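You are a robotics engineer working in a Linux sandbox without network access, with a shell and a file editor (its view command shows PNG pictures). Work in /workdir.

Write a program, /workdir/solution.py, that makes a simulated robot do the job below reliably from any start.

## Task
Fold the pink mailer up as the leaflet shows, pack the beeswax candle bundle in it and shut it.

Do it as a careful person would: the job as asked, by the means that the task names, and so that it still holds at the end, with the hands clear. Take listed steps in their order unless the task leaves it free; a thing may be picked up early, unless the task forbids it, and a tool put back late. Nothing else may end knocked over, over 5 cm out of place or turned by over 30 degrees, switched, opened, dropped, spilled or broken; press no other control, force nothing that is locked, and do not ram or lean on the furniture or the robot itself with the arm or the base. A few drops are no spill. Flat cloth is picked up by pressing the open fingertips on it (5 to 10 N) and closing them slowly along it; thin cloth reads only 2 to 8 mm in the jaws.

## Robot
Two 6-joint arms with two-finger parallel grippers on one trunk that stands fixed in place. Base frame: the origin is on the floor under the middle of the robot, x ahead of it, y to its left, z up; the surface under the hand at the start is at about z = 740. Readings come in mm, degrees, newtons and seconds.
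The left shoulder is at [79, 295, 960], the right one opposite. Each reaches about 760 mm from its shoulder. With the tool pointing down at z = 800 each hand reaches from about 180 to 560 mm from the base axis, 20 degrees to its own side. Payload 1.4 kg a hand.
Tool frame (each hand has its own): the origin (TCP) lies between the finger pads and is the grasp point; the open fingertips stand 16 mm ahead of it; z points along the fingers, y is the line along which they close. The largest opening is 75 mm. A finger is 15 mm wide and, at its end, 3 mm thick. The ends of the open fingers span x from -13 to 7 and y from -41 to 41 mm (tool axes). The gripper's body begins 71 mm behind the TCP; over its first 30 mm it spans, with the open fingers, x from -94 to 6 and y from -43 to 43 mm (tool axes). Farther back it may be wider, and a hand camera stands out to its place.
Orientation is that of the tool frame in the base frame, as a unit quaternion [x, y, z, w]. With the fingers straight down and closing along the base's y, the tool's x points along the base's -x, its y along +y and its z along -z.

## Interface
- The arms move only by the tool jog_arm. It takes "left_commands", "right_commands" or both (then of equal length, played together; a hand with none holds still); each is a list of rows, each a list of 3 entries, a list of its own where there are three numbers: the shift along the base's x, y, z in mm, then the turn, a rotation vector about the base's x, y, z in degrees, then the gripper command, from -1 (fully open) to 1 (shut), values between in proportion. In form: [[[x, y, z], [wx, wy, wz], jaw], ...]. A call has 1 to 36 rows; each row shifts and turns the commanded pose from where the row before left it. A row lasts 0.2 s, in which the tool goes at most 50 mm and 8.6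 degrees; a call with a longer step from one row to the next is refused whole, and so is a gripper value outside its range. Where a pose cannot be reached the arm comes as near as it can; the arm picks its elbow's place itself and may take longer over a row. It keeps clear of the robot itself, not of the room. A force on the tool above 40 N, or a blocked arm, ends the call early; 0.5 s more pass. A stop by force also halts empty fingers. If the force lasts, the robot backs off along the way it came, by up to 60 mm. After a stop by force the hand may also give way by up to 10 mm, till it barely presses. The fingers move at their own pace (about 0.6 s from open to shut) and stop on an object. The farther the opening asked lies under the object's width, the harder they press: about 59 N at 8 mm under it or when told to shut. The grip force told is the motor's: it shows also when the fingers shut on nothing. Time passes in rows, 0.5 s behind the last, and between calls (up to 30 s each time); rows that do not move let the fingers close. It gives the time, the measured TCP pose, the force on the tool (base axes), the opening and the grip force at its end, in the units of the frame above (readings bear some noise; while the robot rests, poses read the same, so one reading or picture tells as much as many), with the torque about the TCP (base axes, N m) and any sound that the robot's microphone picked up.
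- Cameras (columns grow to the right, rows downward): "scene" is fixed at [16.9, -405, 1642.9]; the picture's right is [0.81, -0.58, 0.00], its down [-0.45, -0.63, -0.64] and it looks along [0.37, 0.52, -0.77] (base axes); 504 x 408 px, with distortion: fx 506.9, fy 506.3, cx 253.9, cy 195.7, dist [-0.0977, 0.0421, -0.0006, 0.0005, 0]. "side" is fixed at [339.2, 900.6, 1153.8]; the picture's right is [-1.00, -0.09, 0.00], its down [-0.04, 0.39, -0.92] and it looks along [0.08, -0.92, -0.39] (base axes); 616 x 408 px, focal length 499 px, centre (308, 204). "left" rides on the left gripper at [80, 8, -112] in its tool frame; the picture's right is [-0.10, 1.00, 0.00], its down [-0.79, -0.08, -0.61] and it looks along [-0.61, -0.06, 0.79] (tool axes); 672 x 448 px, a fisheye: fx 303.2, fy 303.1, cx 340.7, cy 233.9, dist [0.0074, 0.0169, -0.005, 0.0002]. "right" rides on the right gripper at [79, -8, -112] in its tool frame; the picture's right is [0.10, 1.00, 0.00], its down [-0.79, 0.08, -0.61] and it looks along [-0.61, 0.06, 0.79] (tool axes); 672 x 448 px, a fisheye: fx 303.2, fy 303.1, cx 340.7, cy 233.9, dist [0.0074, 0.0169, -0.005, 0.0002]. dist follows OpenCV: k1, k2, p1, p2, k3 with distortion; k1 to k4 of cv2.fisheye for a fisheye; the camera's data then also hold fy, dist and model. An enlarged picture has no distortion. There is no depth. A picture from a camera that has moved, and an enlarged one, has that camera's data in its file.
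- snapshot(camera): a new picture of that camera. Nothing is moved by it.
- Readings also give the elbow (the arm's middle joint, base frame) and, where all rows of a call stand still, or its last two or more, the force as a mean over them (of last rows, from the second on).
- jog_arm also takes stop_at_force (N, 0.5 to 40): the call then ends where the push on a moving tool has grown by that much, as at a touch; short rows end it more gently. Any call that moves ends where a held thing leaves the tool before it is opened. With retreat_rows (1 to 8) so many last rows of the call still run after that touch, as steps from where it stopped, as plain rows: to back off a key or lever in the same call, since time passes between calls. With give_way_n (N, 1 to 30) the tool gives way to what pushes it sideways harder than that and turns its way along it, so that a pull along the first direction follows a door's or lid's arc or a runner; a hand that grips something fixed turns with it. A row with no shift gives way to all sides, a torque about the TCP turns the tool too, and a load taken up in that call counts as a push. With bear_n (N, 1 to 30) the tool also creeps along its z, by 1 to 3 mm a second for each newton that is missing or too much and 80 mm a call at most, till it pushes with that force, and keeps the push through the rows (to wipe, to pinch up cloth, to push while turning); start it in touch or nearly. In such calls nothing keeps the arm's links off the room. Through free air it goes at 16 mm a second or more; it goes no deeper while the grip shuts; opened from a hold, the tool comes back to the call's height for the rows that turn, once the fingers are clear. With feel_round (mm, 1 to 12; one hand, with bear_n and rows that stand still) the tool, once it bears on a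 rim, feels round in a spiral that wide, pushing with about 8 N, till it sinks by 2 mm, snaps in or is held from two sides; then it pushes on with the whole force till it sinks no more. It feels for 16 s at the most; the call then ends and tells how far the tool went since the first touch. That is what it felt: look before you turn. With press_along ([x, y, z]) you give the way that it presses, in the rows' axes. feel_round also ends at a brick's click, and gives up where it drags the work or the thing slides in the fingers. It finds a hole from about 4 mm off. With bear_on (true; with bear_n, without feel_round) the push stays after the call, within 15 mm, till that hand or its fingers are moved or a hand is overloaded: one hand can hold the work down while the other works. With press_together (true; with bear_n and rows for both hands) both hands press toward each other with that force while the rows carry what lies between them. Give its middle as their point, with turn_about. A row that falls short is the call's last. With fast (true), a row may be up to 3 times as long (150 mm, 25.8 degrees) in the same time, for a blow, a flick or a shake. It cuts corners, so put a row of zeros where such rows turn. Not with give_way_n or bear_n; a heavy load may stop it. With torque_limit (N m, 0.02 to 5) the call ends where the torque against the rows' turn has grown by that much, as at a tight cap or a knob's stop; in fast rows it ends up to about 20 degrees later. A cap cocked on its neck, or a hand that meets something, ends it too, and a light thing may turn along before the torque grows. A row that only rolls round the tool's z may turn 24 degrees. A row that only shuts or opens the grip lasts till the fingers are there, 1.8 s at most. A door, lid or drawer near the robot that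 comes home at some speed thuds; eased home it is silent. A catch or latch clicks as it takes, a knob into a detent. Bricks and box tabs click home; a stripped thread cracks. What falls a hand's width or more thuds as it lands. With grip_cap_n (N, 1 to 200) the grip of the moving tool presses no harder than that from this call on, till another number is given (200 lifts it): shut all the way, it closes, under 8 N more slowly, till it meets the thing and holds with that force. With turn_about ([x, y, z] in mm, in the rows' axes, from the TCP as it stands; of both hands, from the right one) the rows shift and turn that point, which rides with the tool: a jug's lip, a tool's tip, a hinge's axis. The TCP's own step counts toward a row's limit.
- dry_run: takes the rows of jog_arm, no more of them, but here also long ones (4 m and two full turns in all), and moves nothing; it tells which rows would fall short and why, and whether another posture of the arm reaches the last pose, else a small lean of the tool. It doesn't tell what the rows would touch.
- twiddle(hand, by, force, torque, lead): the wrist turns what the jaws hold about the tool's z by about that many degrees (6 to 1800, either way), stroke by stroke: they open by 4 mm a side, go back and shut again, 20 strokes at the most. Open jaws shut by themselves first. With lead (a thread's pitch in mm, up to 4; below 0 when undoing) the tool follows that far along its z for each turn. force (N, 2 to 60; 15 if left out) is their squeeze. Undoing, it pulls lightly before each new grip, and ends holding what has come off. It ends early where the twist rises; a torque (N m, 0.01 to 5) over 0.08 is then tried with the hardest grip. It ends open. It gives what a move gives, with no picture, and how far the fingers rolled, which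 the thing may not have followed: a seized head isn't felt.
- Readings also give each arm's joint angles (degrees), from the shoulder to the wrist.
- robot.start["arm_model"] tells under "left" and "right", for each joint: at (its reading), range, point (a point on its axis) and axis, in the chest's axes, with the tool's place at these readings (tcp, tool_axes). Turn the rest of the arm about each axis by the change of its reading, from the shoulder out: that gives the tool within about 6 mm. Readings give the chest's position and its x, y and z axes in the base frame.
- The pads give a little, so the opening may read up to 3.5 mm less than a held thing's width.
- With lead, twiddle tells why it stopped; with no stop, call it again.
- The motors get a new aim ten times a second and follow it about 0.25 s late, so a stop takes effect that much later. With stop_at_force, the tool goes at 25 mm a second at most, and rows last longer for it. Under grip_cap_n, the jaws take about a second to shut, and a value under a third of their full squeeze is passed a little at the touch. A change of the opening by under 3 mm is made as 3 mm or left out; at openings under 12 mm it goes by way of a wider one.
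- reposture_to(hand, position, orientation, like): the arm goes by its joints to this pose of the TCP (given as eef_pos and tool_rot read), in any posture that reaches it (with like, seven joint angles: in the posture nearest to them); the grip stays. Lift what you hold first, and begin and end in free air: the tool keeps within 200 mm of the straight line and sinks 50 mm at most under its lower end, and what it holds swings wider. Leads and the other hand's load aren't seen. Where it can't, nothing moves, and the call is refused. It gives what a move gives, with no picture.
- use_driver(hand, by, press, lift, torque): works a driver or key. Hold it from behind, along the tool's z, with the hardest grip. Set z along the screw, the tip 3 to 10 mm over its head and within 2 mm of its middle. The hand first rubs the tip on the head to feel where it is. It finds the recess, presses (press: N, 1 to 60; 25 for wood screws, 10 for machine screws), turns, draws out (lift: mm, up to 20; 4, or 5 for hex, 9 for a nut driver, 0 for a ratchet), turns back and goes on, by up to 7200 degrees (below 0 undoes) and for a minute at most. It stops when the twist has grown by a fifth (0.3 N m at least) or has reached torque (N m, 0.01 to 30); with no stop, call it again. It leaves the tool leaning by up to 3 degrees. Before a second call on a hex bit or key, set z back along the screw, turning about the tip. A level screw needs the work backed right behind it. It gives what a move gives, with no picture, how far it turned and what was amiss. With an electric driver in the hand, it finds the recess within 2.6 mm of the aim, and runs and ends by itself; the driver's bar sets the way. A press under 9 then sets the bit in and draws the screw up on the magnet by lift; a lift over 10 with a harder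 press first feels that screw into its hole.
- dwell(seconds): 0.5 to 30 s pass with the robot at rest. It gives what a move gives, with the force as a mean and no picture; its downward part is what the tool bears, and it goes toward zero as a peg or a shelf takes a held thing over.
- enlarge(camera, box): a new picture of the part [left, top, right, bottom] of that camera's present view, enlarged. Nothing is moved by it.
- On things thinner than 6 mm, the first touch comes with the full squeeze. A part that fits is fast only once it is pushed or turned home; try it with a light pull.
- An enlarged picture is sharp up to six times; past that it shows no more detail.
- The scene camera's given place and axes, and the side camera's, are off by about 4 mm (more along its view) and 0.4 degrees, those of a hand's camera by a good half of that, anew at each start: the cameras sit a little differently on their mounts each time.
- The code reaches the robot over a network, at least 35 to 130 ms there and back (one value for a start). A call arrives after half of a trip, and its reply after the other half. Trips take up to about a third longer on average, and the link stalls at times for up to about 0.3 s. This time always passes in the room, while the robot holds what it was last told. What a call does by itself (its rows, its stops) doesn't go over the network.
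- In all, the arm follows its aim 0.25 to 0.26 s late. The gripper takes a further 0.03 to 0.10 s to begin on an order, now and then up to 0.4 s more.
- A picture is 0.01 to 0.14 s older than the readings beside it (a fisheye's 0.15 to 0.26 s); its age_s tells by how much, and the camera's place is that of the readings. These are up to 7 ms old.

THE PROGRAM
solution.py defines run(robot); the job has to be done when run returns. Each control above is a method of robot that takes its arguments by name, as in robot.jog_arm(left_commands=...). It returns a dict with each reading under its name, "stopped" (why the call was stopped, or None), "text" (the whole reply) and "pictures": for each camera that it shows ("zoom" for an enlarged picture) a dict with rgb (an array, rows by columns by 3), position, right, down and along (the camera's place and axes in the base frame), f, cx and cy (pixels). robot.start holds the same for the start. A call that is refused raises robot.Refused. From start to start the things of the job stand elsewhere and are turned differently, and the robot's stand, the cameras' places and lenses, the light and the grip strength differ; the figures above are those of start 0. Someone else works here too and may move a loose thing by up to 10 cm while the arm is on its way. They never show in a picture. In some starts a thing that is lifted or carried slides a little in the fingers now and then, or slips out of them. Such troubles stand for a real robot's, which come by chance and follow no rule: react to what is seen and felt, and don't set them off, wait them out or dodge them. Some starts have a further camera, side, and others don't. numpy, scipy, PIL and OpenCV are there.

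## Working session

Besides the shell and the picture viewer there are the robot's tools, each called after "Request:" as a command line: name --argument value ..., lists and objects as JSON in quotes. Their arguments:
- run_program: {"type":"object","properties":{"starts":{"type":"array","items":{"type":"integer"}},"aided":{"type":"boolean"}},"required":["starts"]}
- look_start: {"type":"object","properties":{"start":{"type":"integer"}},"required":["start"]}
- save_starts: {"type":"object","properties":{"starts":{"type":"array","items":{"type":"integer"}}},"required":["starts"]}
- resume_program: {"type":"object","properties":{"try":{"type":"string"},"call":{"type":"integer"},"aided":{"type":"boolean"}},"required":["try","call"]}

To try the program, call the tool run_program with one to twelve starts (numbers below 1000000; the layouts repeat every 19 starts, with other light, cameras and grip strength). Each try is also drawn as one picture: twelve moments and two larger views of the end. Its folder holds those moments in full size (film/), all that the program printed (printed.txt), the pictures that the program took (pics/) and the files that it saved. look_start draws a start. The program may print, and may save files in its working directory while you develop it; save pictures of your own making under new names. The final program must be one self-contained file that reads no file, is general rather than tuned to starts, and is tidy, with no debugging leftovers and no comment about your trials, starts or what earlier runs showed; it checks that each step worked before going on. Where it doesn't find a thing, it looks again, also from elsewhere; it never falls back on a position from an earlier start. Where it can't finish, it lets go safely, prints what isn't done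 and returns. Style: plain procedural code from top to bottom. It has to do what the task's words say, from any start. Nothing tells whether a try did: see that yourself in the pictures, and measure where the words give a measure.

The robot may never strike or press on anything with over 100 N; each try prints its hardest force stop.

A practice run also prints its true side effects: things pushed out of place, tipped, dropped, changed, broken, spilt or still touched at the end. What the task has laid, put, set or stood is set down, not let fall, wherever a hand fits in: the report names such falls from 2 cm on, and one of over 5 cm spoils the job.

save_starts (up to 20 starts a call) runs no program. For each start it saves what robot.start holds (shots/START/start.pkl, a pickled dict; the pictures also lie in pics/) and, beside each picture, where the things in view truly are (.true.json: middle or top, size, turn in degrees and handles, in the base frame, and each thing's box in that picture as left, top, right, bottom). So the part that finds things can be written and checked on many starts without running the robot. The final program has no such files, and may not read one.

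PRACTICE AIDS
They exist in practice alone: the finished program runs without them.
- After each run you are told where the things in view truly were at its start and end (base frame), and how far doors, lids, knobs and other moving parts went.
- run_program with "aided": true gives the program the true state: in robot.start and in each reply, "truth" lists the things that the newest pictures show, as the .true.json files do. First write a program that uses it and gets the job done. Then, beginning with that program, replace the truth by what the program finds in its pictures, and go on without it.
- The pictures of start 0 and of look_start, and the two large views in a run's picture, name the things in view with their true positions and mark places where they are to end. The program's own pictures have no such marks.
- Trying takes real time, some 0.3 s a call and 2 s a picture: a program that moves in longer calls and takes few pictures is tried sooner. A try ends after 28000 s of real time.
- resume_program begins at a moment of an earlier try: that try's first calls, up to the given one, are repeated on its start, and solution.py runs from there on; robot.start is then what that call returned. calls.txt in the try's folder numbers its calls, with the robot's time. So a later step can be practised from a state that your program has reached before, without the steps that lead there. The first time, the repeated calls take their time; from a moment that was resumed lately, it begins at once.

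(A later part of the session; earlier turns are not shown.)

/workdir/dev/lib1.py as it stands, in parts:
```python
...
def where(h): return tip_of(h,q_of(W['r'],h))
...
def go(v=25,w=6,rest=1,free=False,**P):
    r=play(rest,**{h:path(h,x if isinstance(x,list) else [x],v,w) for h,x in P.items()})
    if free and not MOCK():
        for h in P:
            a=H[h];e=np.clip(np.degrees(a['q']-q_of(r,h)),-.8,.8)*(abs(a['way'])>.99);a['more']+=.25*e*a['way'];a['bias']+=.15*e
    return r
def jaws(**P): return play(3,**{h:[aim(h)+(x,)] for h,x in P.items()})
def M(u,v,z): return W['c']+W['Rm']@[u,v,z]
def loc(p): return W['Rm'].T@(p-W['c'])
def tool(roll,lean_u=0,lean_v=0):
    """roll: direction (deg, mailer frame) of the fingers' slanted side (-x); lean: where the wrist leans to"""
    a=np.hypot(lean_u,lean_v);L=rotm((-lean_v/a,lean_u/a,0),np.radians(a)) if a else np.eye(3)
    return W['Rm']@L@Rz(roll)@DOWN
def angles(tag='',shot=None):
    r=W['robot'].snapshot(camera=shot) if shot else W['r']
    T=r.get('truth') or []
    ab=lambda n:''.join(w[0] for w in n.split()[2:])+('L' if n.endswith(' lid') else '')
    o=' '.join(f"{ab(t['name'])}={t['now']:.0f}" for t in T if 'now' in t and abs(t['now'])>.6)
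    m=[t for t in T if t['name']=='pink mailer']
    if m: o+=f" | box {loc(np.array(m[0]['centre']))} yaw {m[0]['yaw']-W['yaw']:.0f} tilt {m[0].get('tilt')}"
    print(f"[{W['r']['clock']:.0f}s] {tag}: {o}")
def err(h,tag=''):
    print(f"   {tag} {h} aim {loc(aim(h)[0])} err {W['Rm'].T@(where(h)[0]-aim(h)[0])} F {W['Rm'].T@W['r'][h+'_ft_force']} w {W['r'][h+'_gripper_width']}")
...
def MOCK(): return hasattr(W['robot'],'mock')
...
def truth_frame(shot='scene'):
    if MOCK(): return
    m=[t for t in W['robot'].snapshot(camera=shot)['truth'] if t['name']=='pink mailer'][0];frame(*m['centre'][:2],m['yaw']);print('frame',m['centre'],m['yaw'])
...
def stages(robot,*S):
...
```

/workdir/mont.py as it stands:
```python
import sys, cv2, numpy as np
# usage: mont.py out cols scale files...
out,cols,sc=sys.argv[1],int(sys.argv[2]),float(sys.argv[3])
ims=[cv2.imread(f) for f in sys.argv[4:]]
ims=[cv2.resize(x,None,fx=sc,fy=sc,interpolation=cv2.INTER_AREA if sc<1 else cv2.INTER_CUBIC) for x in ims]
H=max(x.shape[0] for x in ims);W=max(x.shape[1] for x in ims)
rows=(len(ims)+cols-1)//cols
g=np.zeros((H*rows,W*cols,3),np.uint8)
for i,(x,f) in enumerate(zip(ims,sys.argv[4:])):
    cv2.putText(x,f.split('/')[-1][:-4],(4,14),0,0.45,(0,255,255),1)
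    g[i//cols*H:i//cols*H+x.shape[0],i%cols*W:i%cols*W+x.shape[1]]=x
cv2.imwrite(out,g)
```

```bash
cd /workdir; ls; ls dev; wc -l dev/*.py; cat mk.sh
```

```text
dev
geo.py
m.png
mk.sh
mont.py
ov.py
ov0.png
ov10.png
pics
rect.py
rect_raw.png
rect_uv.npy
runs
shots
solution.py
start0
an1.py
an2.py
an3.py
e1.py
e2.py
e3.py
exp_cal.py
fit13.pkl
fit16.pkl
fit3.pkl
kin.py
lib1.py
mock.py
top.py
vis0.py
   20 dev/an1.py
   38 dev/an2.py
   17 dev/an3.py
   22 dev/e1.py
   29 dev/e2.py
   16 dev/e3.py
   37 dev/exp_cal.py
   42 dev/kin.py
  130 dev/lib1.py
   29 dev/mock.py
   16 dev/top.py
   57 dev/vis0.py
  453 total
#!/bin/bash
# mk.sh file [checkpoint.pkl] : builds dev solution.py
cd /workdir; (cat dev/kin.py; grep -v '^from kin' dev/vis0.py; cat dev/lib1.py; echo "RESUME='$( [ -n "$2" ] && base64 -w0 $2)'"; cat dev/$1) > solution.py
[ -n "$2" ] && python3 -c "import pickle;print('resume at call',pickle.load(open('$2','rb'))[:2])"
python3 dev/mock.py ${ST:-6}
```

```bash
cd /workdir; cat dev/kin.py; cat dev/lib1.py
```

```text
import numpy as np
from scipy.spatial.transform import Rotation as Rot
J=[0,1,3,4,5,6]
def rotm(axis,a):
    x,y,z=axis;K=np.array([[0,-z,y],[z,0,-x],[-y,x,0]])
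    return np.eye(3)+np.sin(a)*K+(1-np.cos(a))*K@K
def rv(R): return Rot.from_matrix(R).as_rotvec()
def cross(a,b): return np.array([a[1]*b[2]-a[2]*b[1],a[2]*b[0]-a[0]*b[2],a[0]*b[1]-a[1]*b[0]])
def arm_of(s,h):
    m=s['arm_model'][h];C=np.array(s['chest axes']).T;c=np.array(s['chest position'])
    ax=np.array(m['axis'])[J]@C.T; ax/=np.linalg.norm(ax,axis=1)[:,None];pt=np.array(m['point'])[J]@C.T+c
    return dict(at=np.radians(m['at'])[J],lim=np.radians(m['range'])[J],pt=pt,ax=ax,wrist=pt[5]+ax[5]*((pt[4]-pt[5])@ax[5]),
      p=C@np.array(m['tcp'])+c,R=Rot.from_matrix(C@np.array(m['tool_axes']).T).as_matrix())
def fk(A,q,jac=False):
    R=np.eye(3);t=np.zeros(3);P=[];W=[]
    for i in range(6):
        P.append(R@A['pt'][i]+t);W.append(R@A['ax'][i])
        Ri=rotm(A['ax'][i],q[i]-A['at'][i]);t=t+R@(A['pt'][i]-Ri@A['pt'][i]);R=R@Ri
    p=R@A['p']+t;R=R@A['R']
    if not jac: return p,R
    W=np.array(W);P=np.array(P)
    return p,R,np.vstack([np.cross(W,p-P).T,W.T]),P
def turn(ax,a,b): return np.arctan2(ax@cross(a,b),a@b-(a@ax)*(b@ax))
def ik(A,p,R):
    ax,pt,at=A['ax'],A['pt'],A['at'];D=R@A['R'].T;C=p+D@(A['wrist']-A['p'])
    d1=turn(ax[0],A['wrist']-pt[0],C-pt[0]);B=rotm(ax[0],-d1);D=B@D;C=B@(C-pt[0])+pt[0];w=D@ax[5]
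    s=np.sign(ax[1]@cross(ax[4],ax[5]))
    d5=s*(np.arcsin(np.clip(ax[1]@w,-1,1))-np.arcsin(ax[1]@ax[5]));R5=rotm(ax[4],d5)
    dp=turn(ax[1],R5@ax[5],w);Rp=rotm(ax[1],dp);d6=turn(ax[5],ax[4],(Rp@R5).T@D@ax[4])
    g=C-Rp@(A['wrist']-pt[3])-pt[1];a=pt[2]-pt[1];b=pt[3]-pt[2];la,lb=np.linalg.norm(a),np.linalg.norm(b)
    k=(g@g-la*la-lb*lb)/(2*la*lb)
    if abs(k)>1: return None
    d3=np.arccos(k)-turn(ax[1],a,b);d2=turn(ax[1],a+rotm(ax[1],d3)@b,g)
    q=at+[d1,d2,d3,dp-d2-d3,d5,d6];mid=A['lim'].mean(1)
    return (q-mid+np.pi)%(2*np.pi)-np.pi+mid
def margin(A,q): return -99 if q is None else np.degrees(np.minimum(q-A['lim'][:,0],A['lim'][:,1]-q).min())
def pose_of(r,h): return np.array(r[h+'_eef_pos']),Rot.from_quat(r[h+'_tool_rot']).as_matrix()
def q_of(r,h): return np.radians(r[h+'_joint angles'])[J]
DOWN=np.diag([-1.,1,-1])
def Rz(d): return rotm((0,0,1),np.radians(d))
def Ry(d): return rotm((0,1,0),np.radians(d))
def Rx(d): return rotm((1,0,0),np.radians(d))
import pickle
np.set_printoptions(precision=1,suppress=True,linewidth=200)
def grav(A,q):
    p,R,Jm,P=fk(A,q,True);tau=np.zeros(6)
    for k,x,m in [(1,(P[1]+P[2])/2,1.5),(2,(P[2]+P[3])/2,1.0),(3,P[4],.45),(4,P[5],.4),(5,p+R@[-44,0,-110],.7)]:
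        tau[:k+1]+=(Jm[3:].T*np.cross(x-P,[0,0,-.00981*m])).sum(1)[:k+1]
    return tau
def lead(a):
    tau=grav(a['A'],a['q']);d=np.array([.33,.55,.1,1.0,1.0,.9])+np.array([0,.11,.175,.05,0,0])*abs(tau)+a['more']
    return np.radians(d*a['way']-np.array([0,.03,.04,.15,.25,0])*tau+a['bias'])
TIP=np.array([0,0,16.])
H={};W={}
def setup(robot):
    s=robot.start;W['robot']=robot;W['r']=s
    for h in('left','right'):
        A=W.get('arms',{}).get(h) or arm_of(s,h);q=q_of(s,h)
        H[h]=dict(A=A,cmd=pose_of(s,h),q=q,way=np.zeros(6),more=np.zeros(6),bias=np.zeros(6),off=np.zeros(6),shift=np.zeros(3),jaw=-1.,obs=[],mount=np.zeros(6))
def tip_of(h,q):
    a=H[h];p,R=fk(a['A'],q+a['off']);return p+a['shift']+R@TIP,R
def where(h): return tip_of(h,q_of(W['r'],h))
def aim(h): return tip_of(h,H[h]['q'])
def solve(h,p,R):
    a=H[h];q=ik(a['A'],p-a['shift']-R@TIP,R)
    if q is None or margin(a['A'],q-a['off'])<1.5: raise RuntimeError(f"unreachable {h} {loc(p)} {None if q is None else np.degrees(q-a['off'])}")
    return q-a['off']
def line(a,b,v=25,w=6):
    r=rv(b[1]@a[1].T);n=int(max(np.linalg.norm(b[0]-a[0])/v,np.degrees(np.linalg.norm(r))/w))+1
    return [(a[0]+(b[0]-a[0])*k/n,Rot.from_rotvec(r*k/n).as_matrix()@a[1]) for k in range(1,n+1)]
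def path(h,way,v=25,w=6):
    out=[];a=aim(h)
    for b in way: out+=line(a,b,v,w);a=b
    return out
def rows_of(h,poses):
    a=H[h];rows=[]
    for t in poses:
        if len(t)>2: a['jaw']=t[2]
        q=solve(h,t[0],t[1])
        a['way']=np.clip(a['way']+np.degrees(q-a['q'])*np.array([12,4,5,5,5,5]),-1,1);a['q']=q
        p,R=fk(a['A'],q+lead(a));d=p-a['cmd'][0];w=np.degrees(rv(R@a['cmd'][1].T))
        k=max(1,np.linalg.norm(d)/49,np.linalg.norm(w)/8.5);d/=k;w/=k
        rows.append([d.tolist(),w.tolist(),float(a['jaw'])]);a['cmd']=(a['cmd'][0]+d,Rot.from_rotvec(np.radians(w)).as_matrix()@a['cmd'][1])
    return rows
def play(rest=1,opts={},**P):
    n=max(len(x) for x in P.values())+rest
    R={h:rows_of(h,x+[x[-1]]*(n-len(x))) for h,x in P.items()}
    for i in range(0,n,36):
        r=W['r']=W['robot'].jog_arm(**{h+'_commands':x[i:i+36] for h,x in R.items()},**opts)
        W['calls']=W.get('calls',0)+1
        ex=[l for l in r['text'].split('\n') if not any(l.startswith(k) for k in('clock','left_','right_','chest','left joints allow','right joints allow','stops so far'))]
        if ex and ex!=['']: print('  !!',r['clock'],ex)
        if r['stopped'] or 'out of reach' in r['text']: raise RuntimeError('stopped')
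    return r
def go(v=25,w=6,rest=1,free=False,**P):
    r=play(rest,**{h:path(h,x if isinstance(x,list) else [x],v,w) for h,x in P.items()})
    if free and not MOCK():
        for h in P:
            a=H[h];e=np.clip(np.degrees(a['q']-q_of(r,h)),-.8,.8)*(abs(a['way'])>.99);a['more']+=.25*e*a['way'];a['bias']+=.15*e
    return r
def jaws(**P): return play(3,**{h:[aim(h)+(x,)] for h,x in P.items()})
def M(u,v,z): return W['c']+W['Rm']@[u,v,z]
def loc(p): return W['Rm'].T@(p-W['c'])
def tool(roll,lean_u=0,lean_v=0):
    """roll: direction (deg, mailer frame) of the fingers' slanted side (-x); lean: where the wrist leans to"""
    a=np.hypot(lean_u,lean_v);L=rotm((-lean_v/a,lean_u/a,0),np.radians(a)) if a else np.eye(3)
    return W['Rm']@L@Rz(roll)@DOWN
def angles(tag='',shot=None):
    r=W['robot'].snapshot(camera=shot) if shot else W['r']
    T=r.get('truth') or []
    ab=lambda n:''.join(w[0] for w in n.split()[2:])+('L' if n.endswith(' lid') else '')
    o=' '.join(f"{ab(t['name'])}={t['now']:.0f}" for t in T if 'now' in t and abs(t['now'])>.6)
    m=[t for t in T if t['name']=='pink mailer']
    if m: o+=f" | box {loc(np.array(m[0]['centre']))} yaw {m[0]['yaw']-W['yaw']:.0f} tilt {m[0].get('tilt')}"
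    print(f"[{W['r']['clock']:.0f}s] {tag}: {o}")
def err(h,tag=''):
    print(f"   {tag} {h} aim {loc(aim(h)[0])} err {W['Rm'].T@(where(h)[0]-aim(h)[0])} F {W['Rm'].T@W['r'][h+'_ft_force']} w {W['r'][h+'_gripper_width']}")
def observe(h):
    if MOCK(): return
    pic=W['robot'].snapshot(camera=h)['pictures'][h];f=fit_cam(pic,M(0,0,2.6),W['yaw'])
    if f: H[h]['obs'].append((q_of(W['r'],h),pose_of(W['r'],h),pic['position'],f[1]))
def MOCK(): return hasattr(W['robot'],'mock')
def calibrate(h):
    if MOCK(): return
    a=H[h];Ms=[];Y=[];Wt=np.array([1,1,1,4,4,4.])
    for q,(p,R),pc,x in a['obs']:
        G=fk(a['A'],q,True)[2];G[:3]+=np.cross(G[3:].T,pc-p).T;G[:3]*=np.pi/180
        m=np.zeros((6,6));m[:3,:3]=R;m[3:,3:]=R
        Ms.append(np.hstack([G,m,np.eye(6)[:,:3]])*Wt[:,None]);Y.append(x*Wt)
    Mx=np.vstack(Ms);y=np.hstack(Y);pr=np.r_[1,.6,.5,.5,.7,.7,[.6]*3,[6]*3,.25,.6,.6]
    x=np.linalg.solve(Mx.T@Mx+np.diag(pr**2),Mx.T@y)
    a['off']=np.radians(x[:6]);a['mount']=x[6:12];a['shift']=x[12:]
    print('cal',h,len(Y),x,'res',(y-Mx@x).std().round(2))
YAWS={-23:-23.12,-91:-90.62,-82:-81.94,-90:-89.62}
def park(h):
    sg=1 if h=='left' else -1
    return np.array([270,sg*400.,940]),Rz(sg*10)@DOWN
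def frame(x,y,yaw): W['yaw']=yaw;W['Rm']=Rz(yaw);W['c']=np.array([x,y,740.])
def truth_frame(shot='scene'):
    if MOCK(): return
    m=[t for t in W['robot'].snapshot(camera=shot)['truth'] if t['name']=='pink mailer'][0];frame(*m['centre'][:2],m['yaw']);print('frame',m['centre'],m['yaw'])
def calib_views(h):
    sg=1 if h=='left' else -1;H[h]['obs']=[]
    for (u,v,z,roll,lu,lv) in[(-40,-20,110,90,0,-10),(-60,-40,90,20,-20,-20),(-30,10,100,130,0,-20),(-80,20,130,70,-25,0)]:
        go(free=True,rest=2,**{h:(M(sg*u,v,z),tool(90+sg*(roll-90),sg*lu,lv))});observe(h)
    calibrate(h)
def save():
    if not MOCK(): print('STATE',W['r']['clock'],repr({h:(np.round(np.degrees(H[h]['off']),2).tolist(),np.round(H[h]['shift'],1).tolist()) for h in H}))
def arc(c,d,r,a0,a1,R,step=6):
    n=int(abs(a1-a0)/step)+1
    return [(M(*(np.array(c)+r*(np.cos(np.radians(a))*np.array(d)+np.sin(np.radians(a))*np.array([0,0,1.])))),R(a) if callable(R) else R) for a in np.linspace(a0,a1,n+1)]
class Counted:
    def __init__(s,r,n): s.r=r;s.n=n
    def __getattr__(s,k):
        f=getattr(s.r,k)
        if not callable(f) or k=='Refused': return f
        def g(**a):
            s.n+=1;return f(**a)
        return g
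def stages(robot,*S):
    import base64
    ck=pickle.loads(base64.b64decode(RESUME)) if RESUME else None
    robot=Counted(robot,ck[0] if ck else 0)
    if ck:
        H.update(ck[2]);W.update(ck[3]);W['robot']=robot;W['r']=robot.start if 'left_eef_pos' in robot.start and not MOCK() else W['r']
        if MOCK(): robot.r.P={h:H[h]['cmd'] for h in H};robot.r.r=dict(W['r'],truth=[])
        S=S[[f.__name__ for f in S].index(ck[1])+1:]
    else: setup(robot)
    for f in S:
        f()
        if not MOCK():
            pickle.dump((robot.n,f.__name__,H,{k:({a:b for a,b in v.items() if a!='pictures'} if k=='r' else v) for k,v in W.items() if k!='robot'}),open(f'ck_{f.__name__}.pkl','wb'));print(f'== {f.__name__} done, call {robot.n}')
```

```bash
cd /workdir; cat dev/vis0.py; cat dev/e2.py; cat dev/mock.py
```

```text
import numpy as np, cv2
from scipy.optimize import least_squares
from kin import *
HALF=[(0,-94.7),(5.5,-96),(9.5,-100),(11,-105.4),(93.6,-105.4),(93.6,-103.6),(118.3,-101.6),(143.2,-87.3),(143.2,-61.4),(139.3,-57.4),(139.3,-55.9),(148.3,-55.9),(148.3,-51.7),(203.7,-48.7),(203.7,-41),(206.7,-37),(206.7,-20),(203.7,-17),(203.7,17),(206.7,20),(206.7,37),(203.7,41),(203.7,48.7),(148.3,51.7),(148.3,55.9),(139.3,55.9),(139.3,57.4),(143.2,61.4),(143.2,87.3),(118.3,101.6),(93.6,103.6),(93.6,105.6),(85.7,105.6),(85.7,108.7),(91.5,109.7),(97.5,113),(105.5,119.5),(113.5,129.6),(120.5,141),(127.2,153),(127.2,189.7),(85.7,204.3),(85.7,211.3),(80.4,211.3),(80.4,234),(78.6,242.5),(74,249.7),(66.8,254.3),(58.4,256)]
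OUT=np.array(HALF+[(-u,v) for u,v in HALF[::-1][:-1]])
def samples(poly,step=5):
    P=[];N=[]
    for a,b in zip(poly,np.roll(poly,-1,0)):
        L=np.linalg.norm(b-a)
        if L<6: continue
        n=max(1,int((L-4)/step));d=(b-a)/L
        for t in (np.arange(n)+.5)/n: P.append(a+d*(2+t*(L-4)));N.append((d[1],-d[0]))
    return np.array(P),np.array(N)
def project(pic,X,pos=None,Rc=None):
    if pos is None: pos=np.array(pic['position']);Rc=np.array([pic['right'],pic['down'],pic['along']]).T
    d=(X-pos)@Rc
    k=pic.get('dist');f=np.array([pic['f'],pic.get('fy',pic['f'])])
    if pic.get('model')=='fisheye':
        r=np.hypot(d[:,0],d[:,1])+1e-9;t=np.arctan2(r,d[:,2]);t2=t*t
        xy=d[:,:2]*(t*(1+t2*(k[0]+t2*(k[1]+t2*(k[2]+t2*k[3]))))/r)[:,None]
    else:
        xy=d[:,:2]/np.maximum(d[:,2:],1)
        if k is not None:
            x,y=xy.T;r2=np.minimum(x*x+y*y,1);g=1+r2*(k[0]+r2*(k[1]+r2*k[4]))
            xy=np.c_[x*g+2*k[2]*x*y+k[3]*(r2+2*x*x),y*g+k[2]*(r2+2*y*y)+2*k[3]*x*y]
    return xy*f+[pic['cx'],pic['cy']]
def pinkness(rgb):
    f=cv2.GaussianBlur(rgb.astype('f4'),(0,0),.7)
    return (f[...,0]-f[...,1])/(f[...,0]+f[...,1]+20), f[...,0]
def samp(im,xy): return cv2.remap(im,xy[...,0].astype('f4'),xy[...,1].astype('f4'),cv2.INTER_LINEAR,borderValue=0)
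def edges(pk,red,xy,n,reach):
    t=np.arange(-reach-4,reach+4.01,.5)
    L=xy[:,None]+t[None,:,None]*n[:,None]
    a=samp(pk,L);r=samp(red,L)
    ok=(a[:,:-16]>.07)&(a[:,16:]<-.05)
    g=(r[:,7:-9]-r[:,9:-7])*ok
    gs=g/(1+(t[8:-8]/reach)**2)
    i=gs.argmax(1);k=np.arange(len(i));good=(g[k,i]>4)&(i>0)&(i<g.shape[1]-1)
    i=np.clip(i,1,g.shape[1]-2);gg=(r[:,7:-9]-r[:,9:-7])
    y0,y1,y2=gg[k,i-1],gg[k,i],gg[k,i+1]
    return t[8:-8][i]+.5*np.clip(.5*(y0-y2)/np.minimum(y0-2*y1+y2,-1e-3),-1,1),good
def fit_cam(pic,c,yaw,off=0):
    P,N=samples(OUT);R=Rz(yaw);X=np.c_[P,np.zeros(len(P))]@R.T+c;Xn=X+np.c_[N,np.zeros(len(P))]@R.T
    T=np.c_[-N[:,1],N[:,0],np.zeros(len(P))]@R.T
    pk,red=pinkness(pic['rgb'])
    p0=np.array(pic['position']);R0=Rot.from_matrix(np.array([pic['right'],pic['down'],pic['along']]).T).as_matrix()
    x=np.zeros(6)
    cam=lambda x:(p0+x[:3],Rot.from_rotvec(np.radians(x[3:])).as_matrix()@R0)
    for reach in(40,40,25,15,8,4,3,2):
        xy=project(pic,X,*cam(x));t=project(pic,X+T,*cam(x))-xy;n=np.c_[t[:,1],-t[:,0]];n/=np.linalg.norm(n,axis=1)[:,None]
        n*=np.sign(((project(pic,Xn,*cam(x))-xy)*n).sum(1))[:,None]
        d,g=edges(pk,red,xy,n,reach)
        if g.sum()<30: return None
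        tg=xy[g]+d[g,None]*n[g]
        f=lambda x:np.r_[((project(pic,X[g],*cam(x))+off-tg)*n[g]).sum(1),x[:3]/10*reach/4,x[3:]/5]
        sol=least_squares(f,x,loss='cauchy',f_scale=reach/6);x=sol.x
    return cam(x),x,g.sum(),np.median(abs(f(x))),X[g],tg,n[g]
def pre():
    frame(323,268,-89.62)
    calib_views('left')
    R=tool(90,0,-10)
    go(left=(M(0,20,30),R),free=True);go(left=(M(0,20,10),R),v=5,free=True)
    go(left=(M(0,20,-6),R),v=3)
    go(left=(M(283,45,-6),R),v=10)
    go(left=(M(270,45,60),R));go(left=park('left'))
    if MOCK(): frame(346,44,-83)
    truth_frame()
    calib_views('right');jaws(right=1,left=1)
def hold():
    Rr=tool(90,25,-10)
    go(right=[(M(70,30,60),Rr)])
    go(right=(M(70,30,10),Rr),v=8,free=True)
    go(right=(M(70,30,-7),Rr),v=3);err('right')
def front():
    Rl=tool(0,-20,-10)
    go(left=[(M(-50,-100,50),Rl)]);go(left=(M(-50,-116,8),Rl),v=8,free=True);err('left')
    for z in(3,0): go(left=(M(-50,-116,z),Rl));err('left')
    for v in(-108,-102,-96): go(left=(M(-50,v,0),Rl),v=3);err('left');angles()
    b=0
    for a in(10,20,40,60,90):
        go(left=arc((-50,-54,1),(0,-1,0),42,b,a,Rl),v=5);err('left');angles(str(a));b=a
    for a in(90,110,130,150):
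        go(left=arc((-50,-54,1),(0,-1,0),42,b,a,Rl),v=5);err('left');angles(str(a));b=35
        go(left=arc((-50,-54,1),(0,-1,0),42,a,b,Rl),v=10);angles('released')
        W['r']=W['robot'].dwell(seconds=5);angles('5s')
def run(robot): stages(robot,pre,hold,front)
import sys,pickle,json,io,contextlib,numpy as np
sys.path.insert(0,'/workdir');sys.path.insert(0,'/workdir/dev')
import kin
from scipy.spatial.transform import Rotation as Rot
class Mock:
    mock=True
    class Refused(Exception): pass
    def __init__(s,st):
        s.start=pickle.load(open(f'/workdir/shots/{st%19}/start.pkl','rb'));s.start['truth']=json.load(open(f'/workdir/shots/{st%19}/pics/000_scene.true.json'))['things']
        s.A={h:kin.arm_of(s.start,h) for h in('left','right')};s.P={h:kin.pose_of(s.start,h) for h in s.A};s.r=dict(s.start,text='',truth=[]);s.log=[]
    def jog_arm(s,**k):
        r=dict(s.r);n=0
        for h in s.A:
            for d,w,j in k.get(h+'_commands',[]):
                p,R=s.P[h];s.P[h]=(p+d,Rot.from_rotvec(np.radians(w)).as_matrix()@R);r[h+'_gripper_width']=(1-j)*37.5
            n=max(n,len(k.get(h+'_commands',[])))
            q=np.degrees(kin.ik(s.A[h],*s.P[h]));r[h+'_joint angles']=np.insert(q,2,0);r[h+'_eef_pos']=s.P[h][0];r[h+'_tool_rot']=Rot.from_matrix(s.P[h][1]).as_quat()
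        r['clock']+=.6+.2*n;s.r=r;return r
    def snapshot(s,**k): return s.r
    def enlarge(s,**k): return s.r
    def dwell(s,**k): return s.r
if __name__=='__main__':
    import solution
    m=Mock(int(sys.argv[1]));b=io.StringIO()
    try:
        with contextlib.redirect_stdout(b): solution.run(m)
        print('mock ok',round(m.r['clock']))
    except Exception as e:
        import traceback;print(b.getvalue()[-300:]);print(''.join(traceback.format_tb(e.__traceback__)[1:3]),repr(e))
```

View /workdir/start0/pics/000_scene.png

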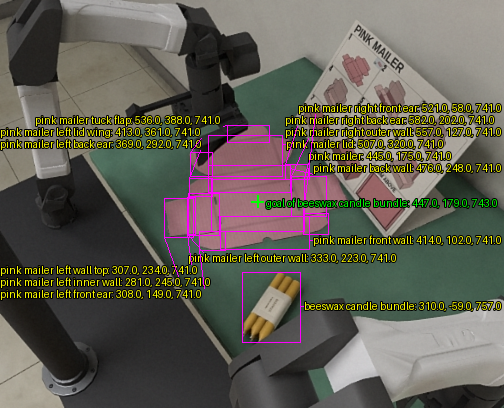

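```bash
cd /workdir; ls runs; ls runs/014_start6 runs/014_start6/film; cat dev/e3.py; python3 -c "
import json
t=json.load(open('shots/6/pics/000_scene.true.json'))['things']
for x in t: print(x)
" | cut -c1-330
```

```text
002_start0
003_start13
004_start3
005_start3
006_start13
007_start13
007_start16
007_start3
008_start13
009_start6
010_start6
011_start6
012_start6
013_start6
014_start6
runs/014_start6:
calls.txt
film
film.png
pics
printed.txt
solution.py

runs/014_start6/film:
00_0s.png
01_13s.png
02_19s.png
03_31s.png
04_47s.png
05_59s.png
06_64s.png
07_75s.png
08_93s.png
09_107s.png
10_117s.png
11_128s.png
def je(h,tag):
    print(f"{tag:>14} err {W['Rm'].T@(where(h)[0]-aim(h)[0])} q {np.round(10*np.degrees(q_of(W['r'],h)-H[h]['q']))} ff {np.round(10*np.degrees(H[h]['ff']))} F {W['Rm'].T@W['r'][h+'_ft_force']}")
def run(robot):
    setup(robot);frame(323,268,-89.62)
    calib_views('left')
    R=tool(90,0,-10)
    go(left=(M(0,20,70),R));je('left','a');go(left=aim('left'),rest=3);je('left','wait')
    go(left=(M(0,20,20),R),v=8);je('left','down8');go(left=aim('left'),rest=3);je('left','wait')
    go(left=(M(0,20,70),R),v=8,rest=0);je('left','up8 r0');go(left=aim('left'),rest=3);je('left','wait')
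    for k in range(4): go(left=(M(0,20,60-10*k),R),v=3);je('left','down3')
    for k in range(4): go(left=(M(0,25+5*k,30),R),v=3);je('left','fwd')
    for k in range(4): go(left=(M(0,35-5*k,30),R),v=3);je('left','back')
    for k in range(3): go(left=(M(80+80*k,20,30),R),v=15);je('left','right')
    for k in range(3): go(left=(M(240,20,25-5*k),R),v=3);je('left','down')
    for k in range(8): go(left=(M(240,20,10-2*k),R),v=3);je('left',f'z{10-2*k}')
    for k in range(4): go(left=(M(240-10*k,20,-4),R),v=3);je('left','drag');angles()
{'name': 'pink mailer', 'centre': [323.0, 268.0, 741.0], 'size': [191.0, 108.0, 3.0], 'yaw': -90.0, 'tilt': 0, 'foot_top_z': [740.0, 743.0], 'box': [119, 184, 205, 254]}
{'name': 'beeswax candle bundle', 'centre': [485.0, -208.0, 757.0], 'size': [142.0, 51.0, 34.0], 'yaw': -54.0, 'tilt': 0, 'foot_top_z': [740.0, 774.0], 'box': [328, 238, 391, 266]}
{'name': 'pink mailer inside', 'top': [327.0, 268.0, 743.0], 'size': [147.0, 81.0], 'yaw': -90.0}
{'name': 'pink mailer front wall', 'centre': [244.0, 267.0, 741.0], 'moves': 'turns', 'axis': [-0.01, 1.0, 0.0], 'pivot': [269.0, 267.0, 741.0], 'now': 0.0, 'shut_open': [90.0, 0.0], 'box': [109, 218, 181, 271]}
{'name': 'pink mailer left front ear', 'centre': [244.0, 383.0, 741.0], 'handles': [[248.0, 401.0, 741.0]], 'moves': 'turns', 'axis': [1.0, 0.01, 0.0], 'pivot': [242.0, 359.0, 741.0], 'now': -0.0, 'shut_open': [90.0, 0.0], 'box': [98, 211, 119, 235]}
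{'name': 'pink mailer left outer wall', 'centre': [322.0, 389.0, 741.0], 'moves': 'turns', 'axis': [1.0, 0.01, 0.0], 'pivot': [322.0, 363.0, 741.0], 'now': -0.0, 'shut_open': [90.0, 0.0], 'box': [103, 183, 143, 218]}
{'name': 'pink mailer back wall', 'centre': [403.0, 268.0, 741.0], 'moves': 'turns', 'axis': [0.01, -1.0, 0.0], 'pivot': [377.0, 268.0, 741.0], 'now': -0.0, 'shut_open': [90.0, 0.0], 'box': [144, 175, 214, 217]}
{'name': 'pink mailer right front ear', 'centre': [246.0, 151.0, 741.0], 'handles': [[250.0, 133.0, 741.0]], 'moves': 'turns', 'axis': [-1.0, -0.01, 0.0], 'pivot': [244.0, 175.0, 741.0], 'now': -0.0, 'shut_open': [90.0, 0.0], 'box': [171, 254, 197, 275]}
{'name': 'pink mailer left wall top', 'centre': [322.0, 418.0, 741.0], 'moves': 'turns', 'axis': [1.0, 0.01, 0.0], 'pivot': [322.0, 414.0, 741.0], 'now': 0.0, 'shut_open': [90.0, 0.0], 'box': [102, 190, 117, 208]}
{'name': 'pink mailer right outer wall', 'centre': [324.0, 146.0, 741.0], 'moves': 'turns', 'axis': [-1.0, -0.01, 0.0], 'pivot': [324.0, 172.0, 741.0], 'now': -0.0, 'shut_open': [90.0, 0.0], 'box': [182, 218, 222, 264]}
{'name': 'pink mailer left back ear', 'centre': [400.0, 384.0, 741.0], 'handles': [[396.0, 403.0, 741.0]], 'moves': 'turns', 'axis': [1.0, 0.01, 0.0], 'pivot': [403.0, 361.0, 741.0], 'now': 0.0, 'shut_open': [90.0, 0.0]}
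{'name': 'pink mailer left inner wall', 'centre': [322.0, 446.0, 741.0], 'handles': [[322.0, 463.0, 741.0]], 'moves': 'turns', 'axis': [1.0, 0.01, 0.0], 'pivot': [322.0, 421.0, 741.0], 'now': 0.0, 'shut_open': [90.0, 0.0], 'box': [90, 186, 111, 207]}
{'name': 'pink mailer right wall top', 'centre': [324.0, 117.0, 741.0], 'moves': 'turns', 'axis': [-1.0, -0.01, 0.0], 'pivot': [324.0, 121.0, 741.0], 'now': 0.0, 'shut_open': [90.0, 0.0], 'box': [200, 228, 223, 263]}
{'name': 'pink mailer right back ear', 'centre': [402.0, 152.0, 741.0], 'handles': [[398.0, 134.0, 741.0]], 'moves': 'turns', 'axis': [-1.0, -0.01, 0.0], 'pivot': [404.0, 176.0, 741.0], 'now': 0.0, 'shut_open': [90.0, 0.0], 'box': [205, 202, 227, 225]}
{'name': 'pink mailer right inner wall', 'centre': [324.0, 89.0, 741.0], 'handles': [[325.0, 72.0, 741.0]], 'moves': 'turns', 'axis': [-1.0, -0.01, 0.0], 'pivot': [324.0, 114.0, 741.0], 'now': 0.0, 'shut_open': [90.0, 0.0], 'box': [202, 229, 240, 272]}
{'name': 'pink mailer lid', 'centre': [481.0, 269.0, 741.0], 'moves': 'turns', 'axis': [0.01, -1.0, 0.0], 'pivot': [428.0, 268.0, 741.0], 'now': -0.0, 'shut_open': [90.0, 0.0], 'box': [164, 140, 232, 199]}
```

```bash
cd /workdir; ls pics runs/014_start6/pics runs/002_start0/pics 2>/dev/null | head -60; python3 -c "
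from PIL import Image
im=Image.open('runs/014_start6/film/09_107s.png');print(im.size)"
```

```text
pics:

runs/002_start0/pics:
000_left.json
000_left.png
000_right.json
000_right.png
000_scene.json
000_scene.png
000_side.json
000_side.png
001_zoom.json
001_zoom.png
002_zoom.json
002_zoom.png
003_zoom.json
003_zoom.png
004_zoom.json
004_zoom.png
005_zoom.json
005_zoom.png

runs/014_start6/pics:
000_left.json
000_left.png
000_right.json
000_right.png
000_scene.json
000_scene.png
000_side.json
000_side.png
(640, 400)
```

View /workdir/runs/014_start6/film/06_64s.png

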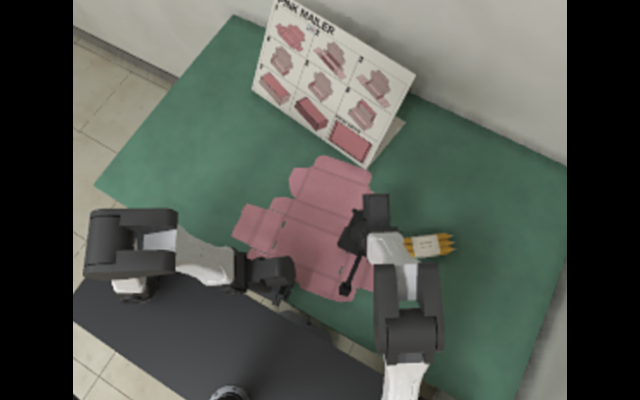

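```bash
cd /workdir; python3 -c "
from PIL import Image
for i in range(1,6): print(Image.open(f'runs/002_start0/pics/00{i}_zoom.png').size)"; python3 mont.py m.png 2 1 runs/002_start0/pics/001_zoom.png runs/002_start0/pics/002_zoom.png runs/002_start0/pics/003_zoom.png runs/002_start0/pics/004_zoom.png
```

```text
(504, 408)
(616, 408)
(504, 408)
(672, 672)
(616, 408)
```

View /workdir/m.png

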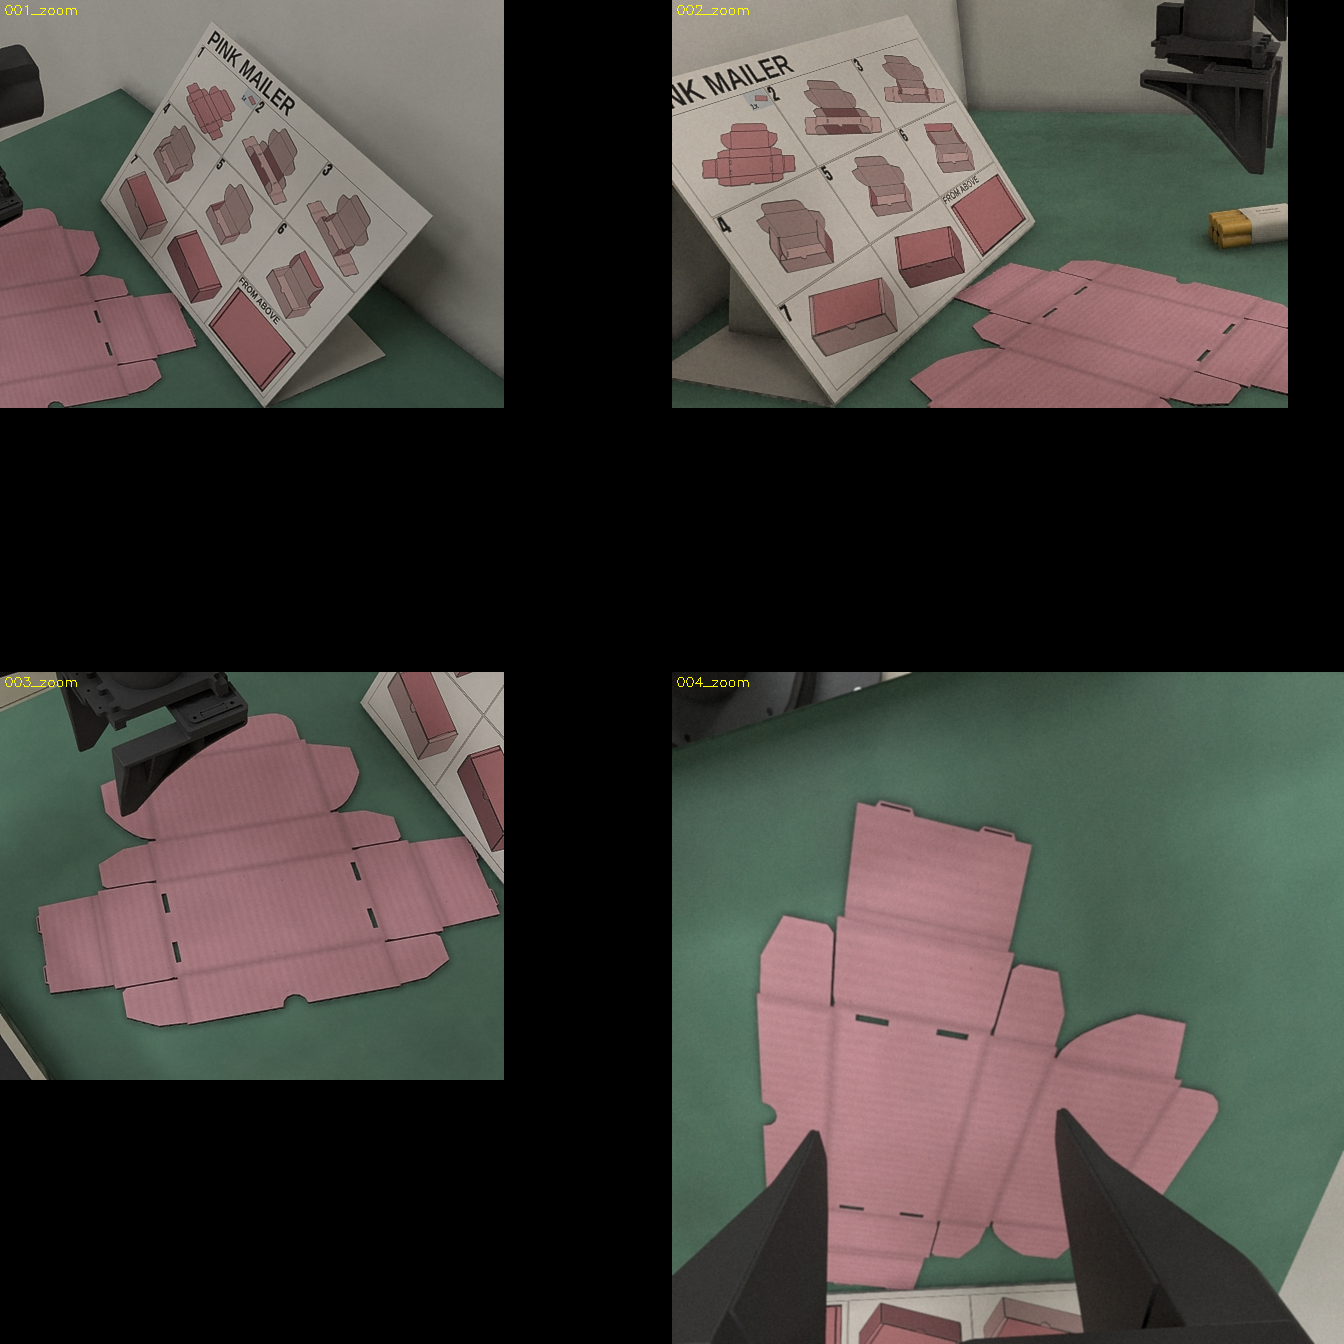

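```bash
cd /workdir; cat >> dev/lib1.py <<'EOF'
def at(p,R,off): return (M(*p)-R@np.array(off,float),R)
def pt(h,off):
    p,R=where(h);return loc(p+R@np.array(off,float))
def touch(h,p,R,off,z0=7,step=1.5,lim=1.8):
    go(free=True,v=8,**{h:at((p[0],p[1],z0),R,off)});e0=pt(h,off)[2]-z0;z=z0
    while z>-8:
        z-=step;go(**{h:at((p[0],p[1],z),R,off)});m=pt(h,off)[2]
        print(f'     z {z:.1f} meas {m:.1f} F {W["r"][h+"_ft_force"]}')
        if m-z-e0>lim or (MOCK() and z<0): return m
    return z
EOF
cat > dev/e4.py <<'EOF'
def pre(): pass
def hold(): pass
def side():
    truth_frame()
    R=tool(90,-12,0);o=np.array([0,37.5,0])*np.sign(loc(W['c']+R[:,1])[0])*-1
    jaws(left=-1)
    go(left=[at((-212,0,60),R,o)]);
    z=touch('left',(-212,0),R,o)
    for u in(-206,-200,-194,-188): go(left=at((u,0,z-1),R,o),v=3);print(pt('left',o),end='');err('left')
    angles()
    for u,dz in((-188,3),(-187,8),(-184,16),(-178,26)): go(left=at((u,0,z+dz),R,o),v=3);print(pt('left',o),end='');err('left');angles(shot='left')
def run(robot): stages(robot,pre,hold,side)
EOF
./mk.sh e4.py runs/014_start6/ck_hold.pkl; ls runs/014_start6; tail -5 runs/014_start6/calls.txt | cut -c1-150
```

```text
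  File "/workdir/solution.py", line 251, in run
    def run(robot): stages(robot,pre,hold,side)
                    ~~~~~~^^^^^^^^^^^^^^^^^^^^^
  File "/workdir/solution.py", line 226, in stages
    f()
    ~^^
 KeyError('Rm')
calls.txt
film
film.png
pics
printed.txt
solution.py
38 106.6 s jog_arm
39 112.2 s dwell
40 117.2 s jog_arm
41 122.3 s jog_arm
42 127.9 s dwellbase64: runs/014_start6/ck_hold.pkl: No such file or directory
Traceback (most recent call last):
  File "<string>", line 1, in <module>
    import pickle;print('resume at call',pickle.load(open('runs/014_start6/ck_hold.pkl','rb'))[:2])
                                                     ~~~~^^^^^^^^^^^^^^^^^^^^^^^^^^^^^^^^^^^^
FileNotFoundError: [Errno 2] No such file or directory: 'runs/014_start6/ck_hold.pkl'
```

```bash
cd /workdir; find /workdir -name 'ck_*' | head; find runs -type f ! -name '*.png' ! -name '*.json' ! -name 'calls.txt' ! -name printed.txt ! -name solution.py | head -20; grep -n "done, call" runs/014_start6/printed.txt; grep -c stages runs/014_start6/solution.py; head -c 900 runs/014_start6/printed.txt
```

```text
runs/007_start16/cal.pkl
runs/007_start13/cal.pkl
runs/007_start3/cal.pkl
2
    right aim [70. 30. -7.] err [-1.6  0.6  9.7] F [ 1.7 -1.7  7.9] w 0.0
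    left aim [ -50. -116.    8.] err [-2.1  1.6  0.4] F [-0.9  1.6  3.1] w 0.0
    left aim [ -50. -116.    3.] err [-3.   1.4  0.9] F [-0.9 -0.3  5.1] w 0.0
    left aim [ -50. -116.   -0.] err [-2.6  1.6  4. ] F [-1.8 -1.4 11.2] w 0.0
    left aim [ -50. -108.   -0.] err [-3.7 -5.3  3.3] F [-4.8 -7.6 15.8] w 0.0
[64s] :  | box [3.2 1.6 1. ] yaw 1 tilt 0
    left aim [ -50. -102.   -0.] err [ -3.3 -10.6   3.7] F [-4.7 -8.1 16.8] w 0.0
[65s] :  | box [3.2 1.6 1. ] yaw 1 tilt 0
    left aim [-50. -96.  -0.] err [ -4.  -16.    3.5] F [-6.1 -9.1 18.6] w 0.0
[67s] :  | box [3.2 1.6 1. ] yaw 1 tilt 0
    left aim [-50.  -95.4   8.3] err [ -4.  -12.9  -3. ] F [-0.7 -2.2 -3.6] w 0.0
[68s] 10:  | box [2.5 3.7 1. ] yaw 1 tilt 0
    left aim [-50.  -93.5  15.4] err [ 3.9 -3.8  0.5] F [ 0.8 -0.8 -2.9] w 0.0
[70s] 20:  | box [
```

```bash
cd /workdir; sed -i "s/def MOCK(): return hasattr(W\['robot'\],'mock')/def MOCK(): return getattr(W['robot'],'mock',0) is True/" dev/lib1.py; grep -n "def MOCK" dev/lib1.py
python3 - <<'EOF'
s=open('/workdir/dev/e2.py').read();e=open('/workdir/dev/e4.py').read()
pre=s[:s.index('def front')]
open('/workdir/dev/e4.py','w').write(pre+e[e.index('def side'):])
EOF
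./mk.sh e4.py
```

```text
80:def MOCK(): return getattr(W['robot'],'mock',0) is True
mock ok 76
```

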